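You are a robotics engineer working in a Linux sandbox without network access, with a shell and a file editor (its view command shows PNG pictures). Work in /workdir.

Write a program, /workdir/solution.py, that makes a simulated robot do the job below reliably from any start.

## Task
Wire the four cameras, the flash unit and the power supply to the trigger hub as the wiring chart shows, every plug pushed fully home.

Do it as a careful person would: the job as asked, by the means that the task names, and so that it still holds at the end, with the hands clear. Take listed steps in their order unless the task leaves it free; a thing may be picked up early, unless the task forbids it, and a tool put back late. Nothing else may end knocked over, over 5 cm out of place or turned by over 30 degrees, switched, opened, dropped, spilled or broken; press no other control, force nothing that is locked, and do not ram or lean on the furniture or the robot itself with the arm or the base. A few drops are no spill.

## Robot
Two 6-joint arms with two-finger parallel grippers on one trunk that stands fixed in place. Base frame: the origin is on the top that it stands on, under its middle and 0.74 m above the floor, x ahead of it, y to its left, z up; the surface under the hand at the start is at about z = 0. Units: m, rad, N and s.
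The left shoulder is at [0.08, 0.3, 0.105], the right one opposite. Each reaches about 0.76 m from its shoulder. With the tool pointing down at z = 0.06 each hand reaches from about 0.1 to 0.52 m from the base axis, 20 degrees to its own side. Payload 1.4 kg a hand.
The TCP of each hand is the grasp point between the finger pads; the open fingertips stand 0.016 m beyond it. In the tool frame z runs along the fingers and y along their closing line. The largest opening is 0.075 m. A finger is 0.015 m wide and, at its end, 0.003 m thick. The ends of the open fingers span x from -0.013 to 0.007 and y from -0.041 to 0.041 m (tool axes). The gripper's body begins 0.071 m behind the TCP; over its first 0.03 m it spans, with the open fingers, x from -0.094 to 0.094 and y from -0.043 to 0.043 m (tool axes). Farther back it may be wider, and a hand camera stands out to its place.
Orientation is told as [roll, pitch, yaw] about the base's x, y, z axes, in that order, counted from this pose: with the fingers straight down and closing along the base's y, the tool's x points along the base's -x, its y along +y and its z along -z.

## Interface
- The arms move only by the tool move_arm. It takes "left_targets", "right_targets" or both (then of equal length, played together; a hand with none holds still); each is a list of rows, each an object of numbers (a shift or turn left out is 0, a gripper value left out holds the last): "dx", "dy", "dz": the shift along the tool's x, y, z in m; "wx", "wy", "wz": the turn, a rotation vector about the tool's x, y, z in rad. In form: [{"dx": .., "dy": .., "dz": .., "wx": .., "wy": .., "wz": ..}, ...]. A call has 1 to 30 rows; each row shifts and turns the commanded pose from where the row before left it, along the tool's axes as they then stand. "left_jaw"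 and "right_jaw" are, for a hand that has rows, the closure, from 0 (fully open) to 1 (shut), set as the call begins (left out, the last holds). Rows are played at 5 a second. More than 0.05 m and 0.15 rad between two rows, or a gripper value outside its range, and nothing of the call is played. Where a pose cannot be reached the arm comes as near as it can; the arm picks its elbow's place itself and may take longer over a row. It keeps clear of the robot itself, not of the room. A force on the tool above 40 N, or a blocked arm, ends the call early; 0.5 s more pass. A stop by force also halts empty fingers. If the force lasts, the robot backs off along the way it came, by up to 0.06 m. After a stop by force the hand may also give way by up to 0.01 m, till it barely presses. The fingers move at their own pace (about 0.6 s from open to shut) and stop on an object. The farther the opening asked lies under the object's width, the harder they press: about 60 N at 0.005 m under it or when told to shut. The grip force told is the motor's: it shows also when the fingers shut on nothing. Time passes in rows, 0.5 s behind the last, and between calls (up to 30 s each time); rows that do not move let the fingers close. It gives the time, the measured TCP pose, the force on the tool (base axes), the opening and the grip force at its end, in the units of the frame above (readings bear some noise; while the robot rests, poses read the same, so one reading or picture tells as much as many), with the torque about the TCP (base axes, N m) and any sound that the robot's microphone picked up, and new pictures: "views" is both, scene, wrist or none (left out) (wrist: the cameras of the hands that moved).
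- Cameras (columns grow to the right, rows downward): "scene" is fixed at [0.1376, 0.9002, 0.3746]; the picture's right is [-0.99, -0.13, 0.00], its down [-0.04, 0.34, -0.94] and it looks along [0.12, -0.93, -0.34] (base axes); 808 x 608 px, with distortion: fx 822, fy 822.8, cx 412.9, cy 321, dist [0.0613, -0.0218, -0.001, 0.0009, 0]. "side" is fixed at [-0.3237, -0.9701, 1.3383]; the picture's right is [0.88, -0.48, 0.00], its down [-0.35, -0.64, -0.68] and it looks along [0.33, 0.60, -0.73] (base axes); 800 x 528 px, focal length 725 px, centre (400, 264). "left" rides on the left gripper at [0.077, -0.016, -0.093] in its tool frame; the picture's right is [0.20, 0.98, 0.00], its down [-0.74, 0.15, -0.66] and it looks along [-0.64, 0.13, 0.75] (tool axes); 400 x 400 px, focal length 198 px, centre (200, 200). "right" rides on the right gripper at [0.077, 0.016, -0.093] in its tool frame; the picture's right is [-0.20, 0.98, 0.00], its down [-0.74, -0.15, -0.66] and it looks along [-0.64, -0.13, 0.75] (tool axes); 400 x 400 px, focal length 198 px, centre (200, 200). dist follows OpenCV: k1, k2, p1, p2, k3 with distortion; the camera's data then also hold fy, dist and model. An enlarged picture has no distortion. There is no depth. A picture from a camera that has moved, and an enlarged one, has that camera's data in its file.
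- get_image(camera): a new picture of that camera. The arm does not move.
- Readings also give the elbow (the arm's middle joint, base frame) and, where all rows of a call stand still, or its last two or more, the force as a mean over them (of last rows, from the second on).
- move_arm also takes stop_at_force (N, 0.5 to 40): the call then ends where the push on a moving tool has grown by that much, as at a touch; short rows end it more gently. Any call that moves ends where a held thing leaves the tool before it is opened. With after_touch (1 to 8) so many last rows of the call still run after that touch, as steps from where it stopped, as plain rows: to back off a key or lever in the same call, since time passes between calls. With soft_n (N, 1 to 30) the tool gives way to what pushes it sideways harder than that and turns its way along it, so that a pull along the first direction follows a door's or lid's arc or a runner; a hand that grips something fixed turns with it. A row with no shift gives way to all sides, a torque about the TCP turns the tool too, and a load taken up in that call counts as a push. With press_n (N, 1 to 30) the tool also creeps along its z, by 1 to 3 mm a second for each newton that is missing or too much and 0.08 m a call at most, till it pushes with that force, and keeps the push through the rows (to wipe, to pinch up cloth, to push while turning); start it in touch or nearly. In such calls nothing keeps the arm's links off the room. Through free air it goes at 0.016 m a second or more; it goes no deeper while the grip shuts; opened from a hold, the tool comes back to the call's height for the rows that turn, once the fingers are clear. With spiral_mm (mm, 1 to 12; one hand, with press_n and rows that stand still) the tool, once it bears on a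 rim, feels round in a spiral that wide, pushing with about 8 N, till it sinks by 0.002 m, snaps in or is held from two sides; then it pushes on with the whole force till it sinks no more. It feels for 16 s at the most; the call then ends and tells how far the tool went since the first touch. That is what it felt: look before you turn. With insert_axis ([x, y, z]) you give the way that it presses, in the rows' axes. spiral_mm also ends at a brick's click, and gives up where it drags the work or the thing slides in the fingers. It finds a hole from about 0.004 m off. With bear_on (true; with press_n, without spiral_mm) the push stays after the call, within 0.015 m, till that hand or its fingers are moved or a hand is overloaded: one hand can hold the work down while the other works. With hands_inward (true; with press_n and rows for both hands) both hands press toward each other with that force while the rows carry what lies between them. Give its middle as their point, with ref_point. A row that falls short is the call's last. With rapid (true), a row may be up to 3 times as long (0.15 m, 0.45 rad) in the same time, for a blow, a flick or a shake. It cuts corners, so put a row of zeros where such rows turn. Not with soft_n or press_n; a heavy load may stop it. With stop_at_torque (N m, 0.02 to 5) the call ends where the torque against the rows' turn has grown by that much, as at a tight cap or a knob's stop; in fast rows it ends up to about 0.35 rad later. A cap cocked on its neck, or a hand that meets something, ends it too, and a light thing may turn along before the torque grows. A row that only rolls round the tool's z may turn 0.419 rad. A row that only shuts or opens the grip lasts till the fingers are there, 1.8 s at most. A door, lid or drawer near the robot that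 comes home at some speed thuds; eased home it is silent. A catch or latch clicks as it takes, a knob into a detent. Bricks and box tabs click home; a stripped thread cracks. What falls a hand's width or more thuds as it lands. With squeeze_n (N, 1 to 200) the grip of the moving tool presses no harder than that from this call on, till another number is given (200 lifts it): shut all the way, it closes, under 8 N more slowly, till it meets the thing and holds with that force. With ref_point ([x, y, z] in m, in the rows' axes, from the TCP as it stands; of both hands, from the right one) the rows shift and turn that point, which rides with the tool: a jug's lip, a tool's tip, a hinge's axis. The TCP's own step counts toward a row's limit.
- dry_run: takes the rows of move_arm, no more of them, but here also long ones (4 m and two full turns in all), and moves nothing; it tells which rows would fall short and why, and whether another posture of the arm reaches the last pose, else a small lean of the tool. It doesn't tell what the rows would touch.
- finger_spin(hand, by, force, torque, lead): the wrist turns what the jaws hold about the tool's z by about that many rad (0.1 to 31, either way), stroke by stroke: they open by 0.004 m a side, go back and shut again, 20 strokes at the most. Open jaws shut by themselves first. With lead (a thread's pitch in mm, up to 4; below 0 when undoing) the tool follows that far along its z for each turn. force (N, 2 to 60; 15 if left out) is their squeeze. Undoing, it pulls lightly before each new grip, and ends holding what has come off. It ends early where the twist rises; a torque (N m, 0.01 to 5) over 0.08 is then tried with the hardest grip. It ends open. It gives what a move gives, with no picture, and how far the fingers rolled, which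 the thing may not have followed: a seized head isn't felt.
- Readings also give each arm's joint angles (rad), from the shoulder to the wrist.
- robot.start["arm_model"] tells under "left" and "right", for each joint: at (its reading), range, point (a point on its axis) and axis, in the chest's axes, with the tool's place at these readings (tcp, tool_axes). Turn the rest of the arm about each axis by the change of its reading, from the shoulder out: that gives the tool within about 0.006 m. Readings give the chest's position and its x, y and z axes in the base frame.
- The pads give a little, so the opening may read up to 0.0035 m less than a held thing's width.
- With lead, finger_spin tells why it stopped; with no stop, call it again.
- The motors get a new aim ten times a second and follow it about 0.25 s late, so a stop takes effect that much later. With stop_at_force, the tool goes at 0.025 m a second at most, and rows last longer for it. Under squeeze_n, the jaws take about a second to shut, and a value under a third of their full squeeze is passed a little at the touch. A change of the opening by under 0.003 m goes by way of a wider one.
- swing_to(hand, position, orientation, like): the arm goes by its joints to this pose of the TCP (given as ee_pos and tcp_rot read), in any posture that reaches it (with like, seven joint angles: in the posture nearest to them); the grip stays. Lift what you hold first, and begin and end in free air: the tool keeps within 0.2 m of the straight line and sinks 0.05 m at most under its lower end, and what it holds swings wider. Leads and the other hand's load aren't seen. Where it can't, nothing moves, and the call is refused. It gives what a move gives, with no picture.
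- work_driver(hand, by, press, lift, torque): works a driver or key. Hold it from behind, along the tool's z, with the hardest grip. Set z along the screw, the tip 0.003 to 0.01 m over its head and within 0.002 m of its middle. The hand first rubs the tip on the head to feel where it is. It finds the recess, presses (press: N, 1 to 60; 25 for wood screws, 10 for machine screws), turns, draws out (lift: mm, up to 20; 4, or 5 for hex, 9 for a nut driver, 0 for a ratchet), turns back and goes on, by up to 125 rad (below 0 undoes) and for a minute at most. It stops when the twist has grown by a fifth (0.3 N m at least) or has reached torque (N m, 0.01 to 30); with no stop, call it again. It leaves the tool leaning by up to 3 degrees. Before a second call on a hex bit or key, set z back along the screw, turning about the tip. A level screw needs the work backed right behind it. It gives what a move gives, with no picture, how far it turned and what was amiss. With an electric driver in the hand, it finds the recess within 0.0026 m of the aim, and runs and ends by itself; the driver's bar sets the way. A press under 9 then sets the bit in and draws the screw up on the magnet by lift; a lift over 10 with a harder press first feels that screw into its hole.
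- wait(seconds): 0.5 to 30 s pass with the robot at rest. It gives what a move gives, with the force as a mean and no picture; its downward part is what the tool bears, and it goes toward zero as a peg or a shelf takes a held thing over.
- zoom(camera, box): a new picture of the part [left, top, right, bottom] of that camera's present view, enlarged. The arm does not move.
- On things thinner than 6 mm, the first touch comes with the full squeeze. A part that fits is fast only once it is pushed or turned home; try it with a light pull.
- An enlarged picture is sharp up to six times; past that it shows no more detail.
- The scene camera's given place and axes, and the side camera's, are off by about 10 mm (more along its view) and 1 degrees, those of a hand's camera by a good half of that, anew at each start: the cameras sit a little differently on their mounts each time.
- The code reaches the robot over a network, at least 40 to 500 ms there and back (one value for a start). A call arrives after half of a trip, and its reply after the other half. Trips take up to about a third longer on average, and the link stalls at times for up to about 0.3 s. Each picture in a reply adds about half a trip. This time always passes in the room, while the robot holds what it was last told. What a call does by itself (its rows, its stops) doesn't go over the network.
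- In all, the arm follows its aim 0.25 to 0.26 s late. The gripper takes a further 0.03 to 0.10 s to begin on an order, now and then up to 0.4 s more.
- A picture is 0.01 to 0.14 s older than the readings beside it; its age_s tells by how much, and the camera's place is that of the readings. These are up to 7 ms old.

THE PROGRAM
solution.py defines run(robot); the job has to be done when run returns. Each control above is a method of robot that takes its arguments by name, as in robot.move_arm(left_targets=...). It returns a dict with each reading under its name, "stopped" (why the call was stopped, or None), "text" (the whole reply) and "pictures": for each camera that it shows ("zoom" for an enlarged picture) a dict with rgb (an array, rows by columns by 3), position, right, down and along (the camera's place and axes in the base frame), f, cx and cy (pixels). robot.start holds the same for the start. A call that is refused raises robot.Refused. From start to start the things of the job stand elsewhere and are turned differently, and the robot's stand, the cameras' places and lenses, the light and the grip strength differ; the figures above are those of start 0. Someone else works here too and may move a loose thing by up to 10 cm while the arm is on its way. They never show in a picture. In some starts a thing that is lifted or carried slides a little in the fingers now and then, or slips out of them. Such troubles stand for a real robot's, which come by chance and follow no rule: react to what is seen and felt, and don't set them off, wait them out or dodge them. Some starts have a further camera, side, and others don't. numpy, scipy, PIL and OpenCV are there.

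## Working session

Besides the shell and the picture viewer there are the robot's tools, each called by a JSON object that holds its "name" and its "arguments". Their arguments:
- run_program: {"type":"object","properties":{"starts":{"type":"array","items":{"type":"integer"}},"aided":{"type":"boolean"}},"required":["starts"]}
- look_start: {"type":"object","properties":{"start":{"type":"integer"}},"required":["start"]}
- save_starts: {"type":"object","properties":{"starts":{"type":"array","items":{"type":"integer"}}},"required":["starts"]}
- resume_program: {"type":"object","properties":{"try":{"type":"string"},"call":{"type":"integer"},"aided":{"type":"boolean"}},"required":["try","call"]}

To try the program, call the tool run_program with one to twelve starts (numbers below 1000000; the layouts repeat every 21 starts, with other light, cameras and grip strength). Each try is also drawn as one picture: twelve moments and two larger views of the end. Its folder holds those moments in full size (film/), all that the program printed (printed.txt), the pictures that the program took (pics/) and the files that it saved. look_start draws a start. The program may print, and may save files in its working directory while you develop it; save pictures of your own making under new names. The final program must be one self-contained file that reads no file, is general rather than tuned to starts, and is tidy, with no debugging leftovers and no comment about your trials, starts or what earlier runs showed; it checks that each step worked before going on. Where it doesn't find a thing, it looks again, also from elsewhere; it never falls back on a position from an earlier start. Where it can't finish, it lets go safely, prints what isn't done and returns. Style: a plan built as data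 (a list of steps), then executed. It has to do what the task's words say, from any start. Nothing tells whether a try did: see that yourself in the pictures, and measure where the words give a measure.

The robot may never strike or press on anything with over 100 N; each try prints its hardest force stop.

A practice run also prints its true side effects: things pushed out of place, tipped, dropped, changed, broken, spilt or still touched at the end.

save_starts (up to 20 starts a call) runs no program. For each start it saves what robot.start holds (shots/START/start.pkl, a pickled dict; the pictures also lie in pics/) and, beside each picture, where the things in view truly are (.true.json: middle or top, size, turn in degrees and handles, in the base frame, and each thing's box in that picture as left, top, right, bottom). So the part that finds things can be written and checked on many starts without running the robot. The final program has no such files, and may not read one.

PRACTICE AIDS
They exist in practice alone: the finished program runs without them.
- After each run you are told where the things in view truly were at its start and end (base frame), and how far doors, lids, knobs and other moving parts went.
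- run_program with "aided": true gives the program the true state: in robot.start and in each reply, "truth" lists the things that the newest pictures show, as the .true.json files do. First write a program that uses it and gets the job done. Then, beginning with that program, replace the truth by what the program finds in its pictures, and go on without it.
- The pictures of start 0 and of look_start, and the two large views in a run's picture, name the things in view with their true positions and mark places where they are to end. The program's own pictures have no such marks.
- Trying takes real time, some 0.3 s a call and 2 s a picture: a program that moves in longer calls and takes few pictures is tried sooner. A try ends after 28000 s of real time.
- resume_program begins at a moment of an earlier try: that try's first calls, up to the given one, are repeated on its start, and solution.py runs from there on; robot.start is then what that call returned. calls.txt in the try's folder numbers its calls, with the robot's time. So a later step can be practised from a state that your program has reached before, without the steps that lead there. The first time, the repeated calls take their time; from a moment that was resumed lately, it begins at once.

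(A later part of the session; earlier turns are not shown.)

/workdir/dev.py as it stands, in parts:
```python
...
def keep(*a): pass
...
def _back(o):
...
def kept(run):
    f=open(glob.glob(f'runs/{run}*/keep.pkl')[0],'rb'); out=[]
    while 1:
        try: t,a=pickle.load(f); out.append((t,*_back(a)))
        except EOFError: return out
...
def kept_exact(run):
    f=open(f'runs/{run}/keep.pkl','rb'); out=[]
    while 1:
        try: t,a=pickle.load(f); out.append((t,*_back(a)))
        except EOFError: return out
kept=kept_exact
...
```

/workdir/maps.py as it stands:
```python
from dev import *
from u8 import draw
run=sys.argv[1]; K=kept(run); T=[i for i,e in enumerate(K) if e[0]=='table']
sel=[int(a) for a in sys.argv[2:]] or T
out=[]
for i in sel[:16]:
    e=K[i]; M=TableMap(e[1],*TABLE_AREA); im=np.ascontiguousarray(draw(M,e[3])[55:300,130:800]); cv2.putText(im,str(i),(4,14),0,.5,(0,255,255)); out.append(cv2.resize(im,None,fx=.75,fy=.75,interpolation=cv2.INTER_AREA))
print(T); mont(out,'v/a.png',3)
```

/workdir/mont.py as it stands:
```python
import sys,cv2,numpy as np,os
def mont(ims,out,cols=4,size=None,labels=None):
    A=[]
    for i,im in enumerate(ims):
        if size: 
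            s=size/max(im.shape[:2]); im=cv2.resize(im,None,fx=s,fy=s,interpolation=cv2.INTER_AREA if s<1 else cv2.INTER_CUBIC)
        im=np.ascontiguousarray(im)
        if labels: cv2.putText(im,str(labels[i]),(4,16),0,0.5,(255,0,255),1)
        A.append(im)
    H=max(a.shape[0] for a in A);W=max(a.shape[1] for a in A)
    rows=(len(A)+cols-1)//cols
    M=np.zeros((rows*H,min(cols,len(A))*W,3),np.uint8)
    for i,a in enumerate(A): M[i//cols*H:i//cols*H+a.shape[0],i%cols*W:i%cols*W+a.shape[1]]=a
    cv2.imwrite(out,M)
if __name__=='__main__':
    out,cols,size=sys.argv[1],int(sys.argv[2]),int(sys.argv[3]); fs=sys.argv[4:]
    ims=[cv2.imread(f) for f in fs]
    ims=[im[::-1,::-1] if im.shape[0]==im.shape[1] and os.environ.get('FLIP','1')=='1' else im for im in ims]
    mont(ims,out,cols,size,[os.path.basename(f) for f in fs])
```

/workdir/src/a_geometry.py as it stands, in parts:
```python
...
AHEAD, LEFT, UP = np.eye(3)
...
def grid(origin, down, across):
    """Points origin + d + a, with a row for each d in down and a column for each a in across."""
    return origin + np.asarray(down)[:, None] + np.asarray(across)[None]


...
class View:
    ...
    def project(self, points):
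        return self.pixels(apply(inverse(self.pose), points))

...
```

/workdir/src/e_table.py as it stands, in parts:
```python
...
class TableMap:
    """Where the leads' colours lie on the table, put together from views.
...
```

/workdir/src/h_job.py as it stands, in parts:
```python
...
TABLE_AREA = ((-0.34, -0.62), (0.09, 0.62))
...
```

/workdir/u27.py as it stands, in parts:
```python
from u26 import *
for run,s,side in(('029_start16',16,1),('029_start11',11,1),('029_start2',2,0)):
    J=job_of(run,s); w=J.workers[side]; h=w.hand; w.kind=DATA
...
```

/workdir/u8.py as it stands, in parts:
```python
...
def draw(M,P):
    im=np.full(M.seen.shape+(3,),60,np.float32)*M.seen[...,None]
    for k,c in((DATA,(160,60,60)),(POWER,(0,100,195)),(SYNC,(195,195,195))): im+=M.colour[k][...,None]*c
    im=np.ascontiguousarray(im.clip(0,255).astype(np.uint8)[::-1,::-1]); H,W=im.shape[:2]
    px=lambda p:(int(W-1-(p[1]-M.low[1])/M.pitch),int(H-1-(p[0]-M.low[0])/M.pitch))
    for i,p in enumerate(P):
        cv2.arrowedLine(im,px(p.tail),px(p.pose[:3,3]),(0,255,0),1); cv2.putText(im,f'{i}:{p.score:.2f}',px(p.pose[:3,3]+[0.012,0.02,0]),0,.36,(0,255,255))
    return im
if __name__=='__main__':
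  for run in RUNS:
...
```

View /workdir/v/a.png

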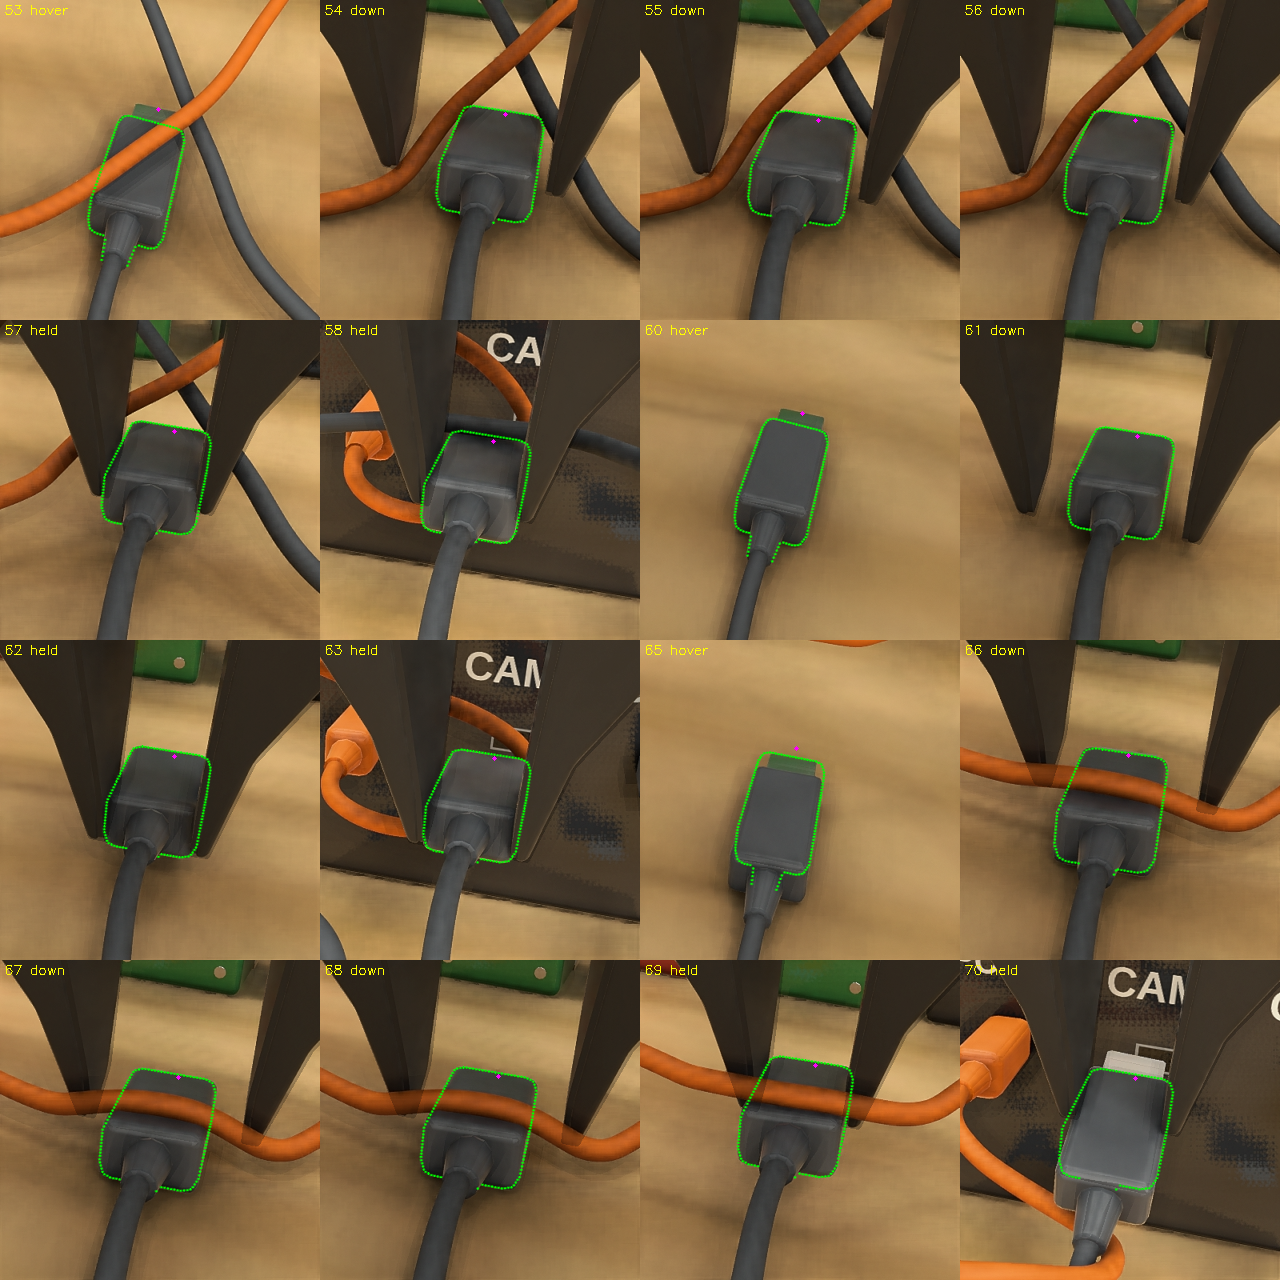

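View /workdir/runs/030_start22/film.png

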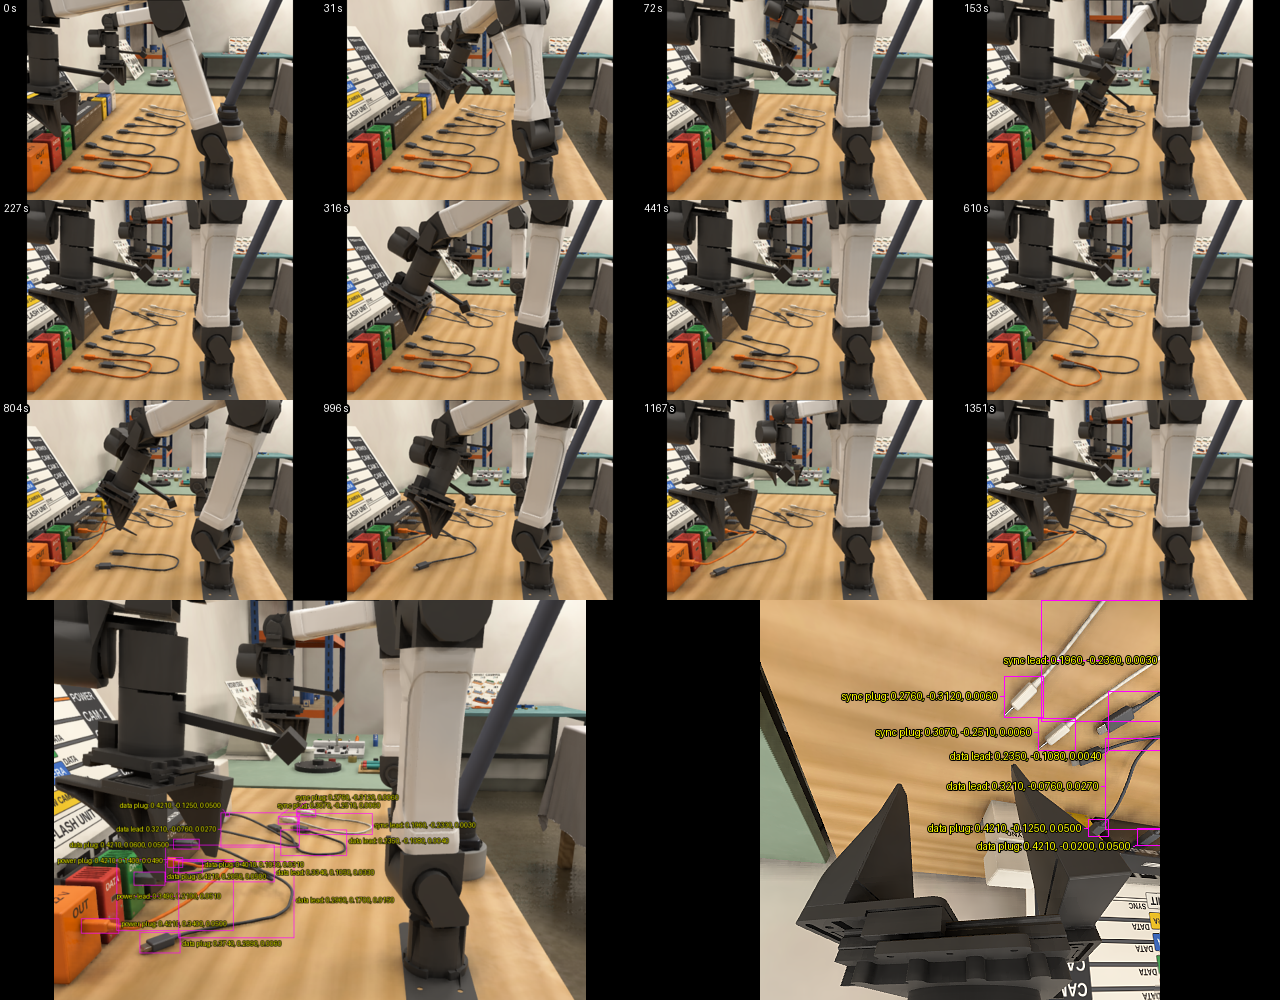

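```bash
cd /workdir && rm -f v/a.png; python maps.py 030_start27 1 9 17 25 33 41 43 47; grep -v "^leads" runs/030_start27/dbg.txt | head -120 | cut -c1-150 | grep -v "held\|line up\|     F \|touch\|try\|socket"
```

```text
[1, 9, 17, 25, 33, 41, 43, 44, 45, 46, 47, 48, 51, 52, 53, 59, 64, 67]
  pairing [41.5, 62.8, 75.2]
  pairing [6.3]
  pairing [4.1]
order 6.69 [('yellow', -44), ('green', 91), ('blue', -43), ('flash', -313), ('red', 237), ('power', 350)]
      [1 table t=285]
PLACE data [ -35.  -110.     5.5] 0 -> camera 3 from the left right -0.5 1000
   hover [-0.7  0.2  0.5] [ 0.2 -3.4 -2.7] z 6.0 [0.59, 0.25, 0.6, 0.34]
   down [ 0.1 -0.4  0.3] z 6.2 0.76 [-0.5 -0.9  0.5] [-0.1 -0.2 -1. ]
   closed 15.6 [-2.4 -1.2 -0.5]
  HOME camera 3 from the left after 1
   seat [  -0.2 -162.9   51. ] [-0.6 -0.6  0.4] [-0.  -0.3  0.1] 0.0 0.92
      [9 table t=435]
PLACE data [-55.  -78.8   5.5] 10 -> CAM 4 right -0.5 86
   hover [-0.4  0.6  0.7] [ 0.1 -4.5 -2.9] z 6.2 [0.63, 0.4, 0.63, 0.4]
   down [ 1.5 -1.   0.5] z 6.3 0.82 [0.9 0.2 0.3] [-1.2  0.1 -1.2]
   closed 15.7 [-0.4 -0.1 -0.8]
  HOME CAM 4 after 1
   seat [ -0.7 -59.2  51.4] [-0.4 -0.5 -0. ] [-0.3 -0.   0.6] 0.0 0.92
   match power [-118.8  348.7    6. ] True 3.8
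      [17 table t=560]
PLACE data [-105.    91.2    5.5] 20 -> camera 2 from the left left -0.5 156
   hover [-0.4  2.1 -0.2] [ 0.8 -1.8 -1.6] z 5.3 [0.57, 0.38, 0.57, 0.37]
   down [-0.2  0.1  0.5] z 5.2 0.86 [-1.   0.7 -0.8] [ 0.   0.2 -0.5]
   closed 15.6 [-1.3  0.3  0.1]
  HOME camera 2 from the left after 1
   seat [  0.4 165.1  50. ] [-0.4  1.2  0.3] [-0.1  0.3 -0.4] 0.0 0.86
      [25 table t=686]
PLACE data [-57.5  11.2   5.5] -15 -> CAM 2 left -0.5 72
   hover [-2.1  3.4 -0.2] [ 2.3 -3.1  3. ] z 5.3 [0.67, 0.41, 0.66, 0.42]
   down [ 0.3 -0.3  0.3] z 4.7 0.84 [-1.7  0.4  0.1] [-0.7  0.1 -0.4]
   closed 15.6 [ 0.4  0.6 -0.1]
  HOME CAM 2 after 1
   seat [ 0.7 21.4 49.3] [-0.4 -0.8  0.1] [-0.  -0.  -0.5] 0.0 0.93
      [33 table t=821]
PLACE data [-133.8 -102.5    5.5] -45 -> camera 4 from the left right -0.5 27
   hover [1.3 3.  0.8] [-1.2 -1.  -0. ] z 6.3 [0.57, 0.33, 0.57, 0.18]
   parted [2.1 2.1 0. ] [-0.7 -0.2 -0.3] [-2.3 -4.4 -1.5]
   down [ 0.7 -0.9  0.3] z 6.6 0.81 [-1.2 -1.3 -0.1] [ 0.3  0.7 -0.5]
   closed 15.9 [0.8 0.7 0.5]
  HOME camera 4 from the left after 1
   seat [   0.2 -227.1   50.9] [-0.3 -0.3  0.1] [-0.4 -0.4 -0.5] 0.0 0.86
   match data [-31.3  10.    5.5] True 6.3
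   match power [-118.8  348.7    6. ] True 3.3
      [41 table t=962]
RELAY data [-31.3  10.    5.5] 25 -> [-120.   -27.5    5.5] 46 left -0.5 0.063 0 CAM 3
   hover [0.18, 0.15, 0.01, 0.07]
      [42 lost t=971]
TROUBLE the plug is no longer where it was seen
   match data [-32.5   7.5   5.5] True 5.1
      [43 table t=1006]
TROUBLE no hand can take the plug as it lies
   match data [-30.    8.7   5.5] True 6.2
      [44 table t=1057]
TROUBLE no hand can take the plug as it lies
   match data [-28.8  11.2   5.5] True 5.0
      [45 table t=1105]
TROUBLE no hand can take the plug as it lies
   match data [-32.5  11.2   5.5] True 7.3
   match power [-101.3  285.     6. ] True 4.9
      [46 table t=1148]
TROUBLE no hand can take the plug as it lies
      [47 table t=1192]
TROUBLE no hand can take the plug as it lies
   match data [-31.3   8.7   5.5] True 6.9
   match power [-118.8  347.5    6. ] True 5.3
      [48 table t=1236]
RELAY data [-31.3   8.7   5.5] 55 -> [-120.     8.7    5.5] 46 left 0 0.076 0.4 CAM 3
   hover [-4.5 -0.6  0. ] [  4.6   1.9 -57.3] z 5.5 [0.41, 0.28, 0.03, 0.03]
TROUBLE the plug lies otherwise than it seemed
```

View /workdir/v/a.png

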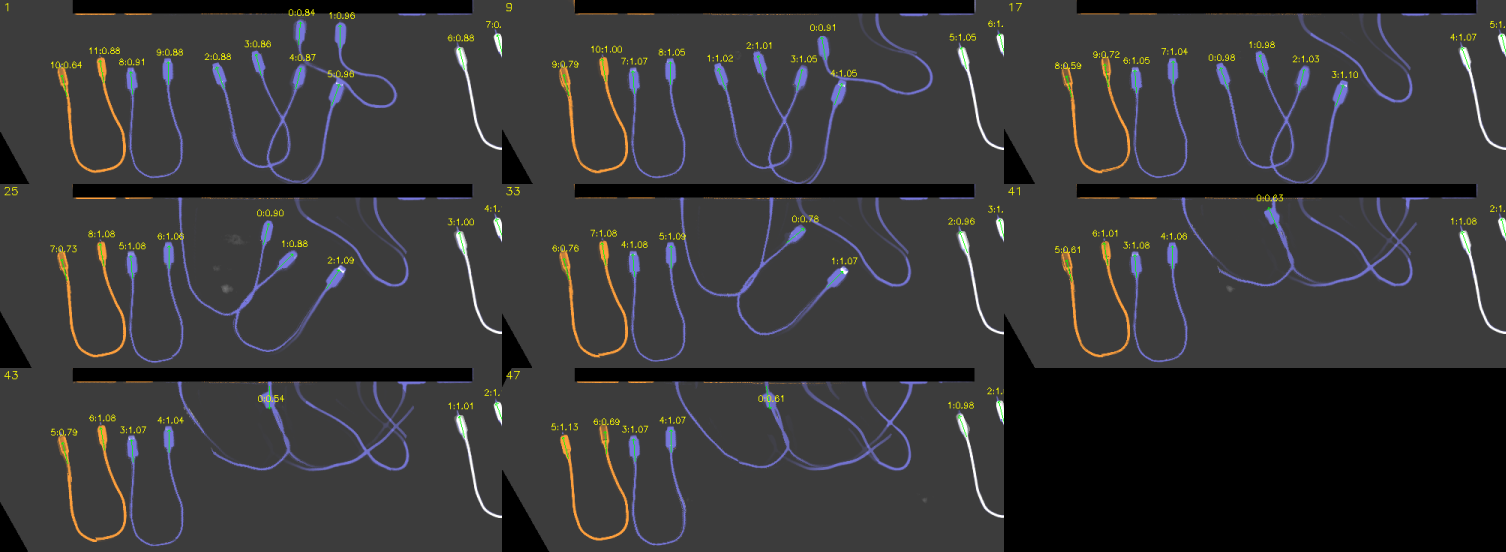

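```bash
cd /workdir && cat > u34.py <<'E'
from dev import *
run=sys.argv[1]; K=kept(run); x0,x1,y0,y1=[float(a)/1000 for a in sys.argv[2:6]]; out=[]
for i in map(int,sys.argv[6:]):
    V=K[i][1]; c=np.array([(x0+x1)/2,(y0+y1)/2,0])
    V=sorted(V,key=lambda v:np.linalg.norm(v.project(c)-(200,150)))[:2]
    for v in V:
        pitch=max(x1-x0,y1-y0)/500
        pts=grid(0.005*UP,np.outer(np.arange(x1,x0,-pitch),AHEAD),np.outer(np.arange(y1,y0,-pitch),LEFT))
        im=cv2.remap(v.rgb,v.project(pts).astype(np.float32),None,cv2.INTER_CUBIC)[...,::-1]; im=np.ascontiguousarray((255*(im/255)**0.6).astype(np.uint8)); cv2.putText(im,str(i),(4,14),0,.5,(0,255,255)); out.append(im)
mont(out,'v/a.png',int(os.environ.get('C',3)))
E
rm -f v/a.png; python u34.py 030_start27 -280 0 -140 140 1 25 33; ls runs/030_start27/film
```

```text
00_0s.png
01_42s.png
02_73s.png
03_137s.png
04_198s.png
05_277s.png
06_348s.png
07_481s.png
08_663s.png
09_870s.png
10_966s.png
11_1078s.png
```

View /workdir/v/a.png

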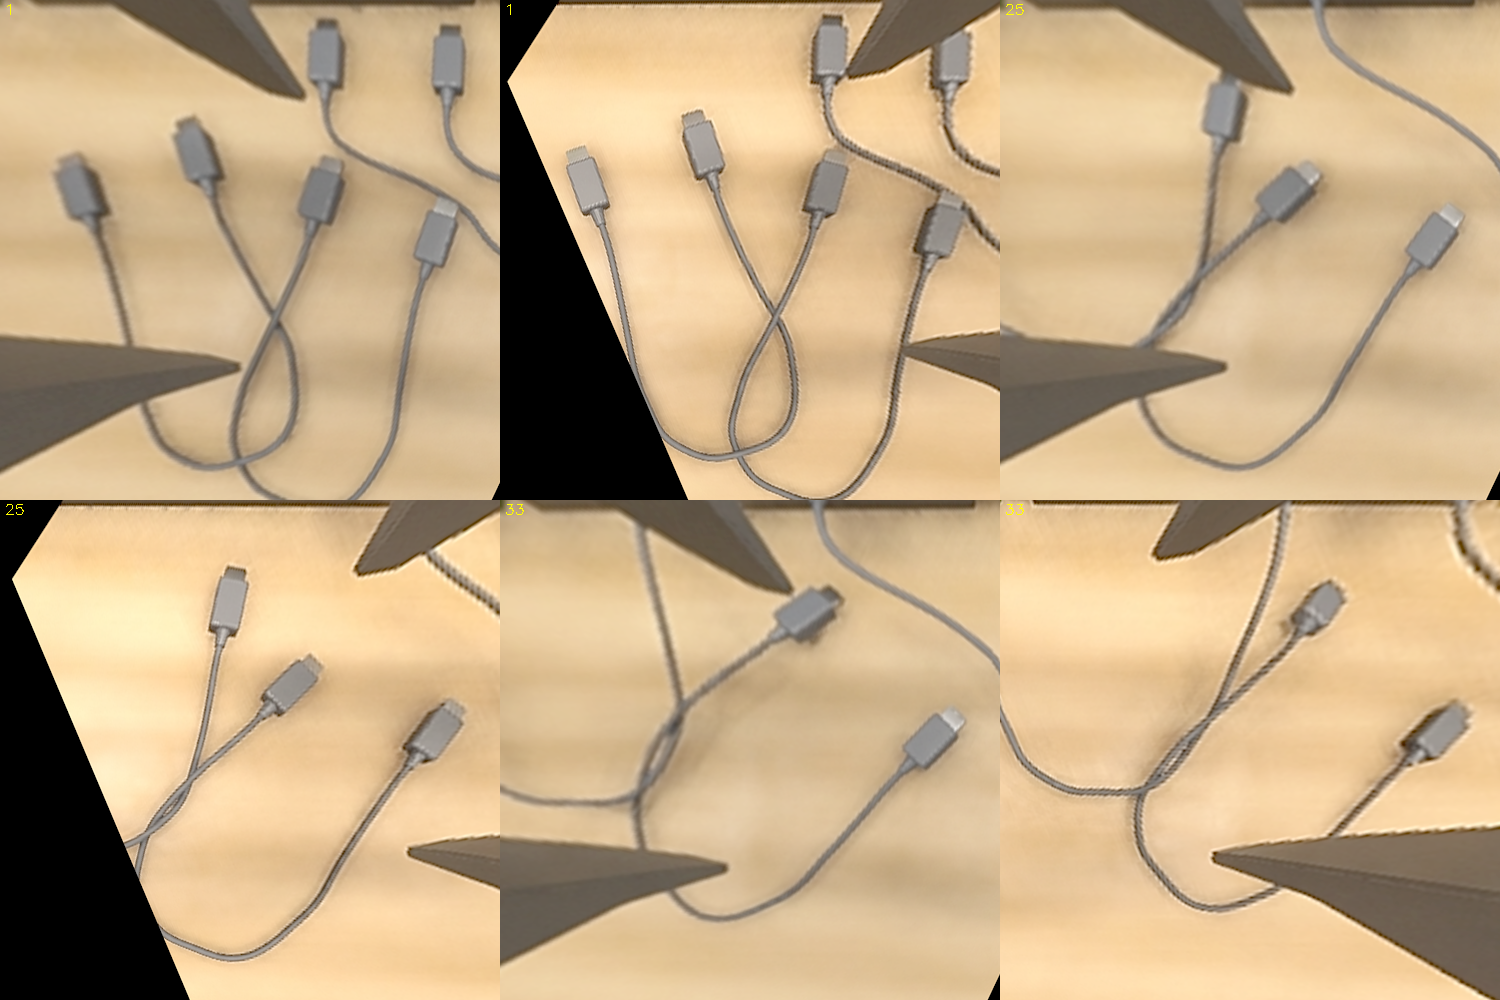

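```bash
cd /workdir && cat > u35.py <<'E'
from dev import *
from u8 import draw
RUN={0:'029_start0',1:'030_start22',2:'029_start2',3:'030_start24',4:'030_start25',5:'029_start5',6:'030_start27',7:'030_start28',8:'030_start29',9:'030_start30',10:'030_start31',11:'030_start32',12:'029_start12',13:'029_start13',14:'030_start35',16:'030_start37',18:'030_start39'}
def first(run):
    f=open(f'runs/{run}/keep.pkl','rb'); pickle.load(f); t,a=pickle.load(f); return (t,*dev._back(a))
import dev
if __name__=='__main__':
    out=[]
    for s,run in RUN.items():
        e=first(run); M=TableMap(e[1],*TABLE_AREA); im=np.ascontiguousarray(draw(M,[])[45:335,130:830]); cv2.putText(im,str(s),(4,24),0,.8,(0,255,255),2); out.append(cv2.resize(im,None,fx=.72,fy=.72,interpolation=cv2.INTER_AREA))
    mont(out,'v/a.png',3)
E
rm -f v/a.png; python u35.py
```

```text
(no output)
```

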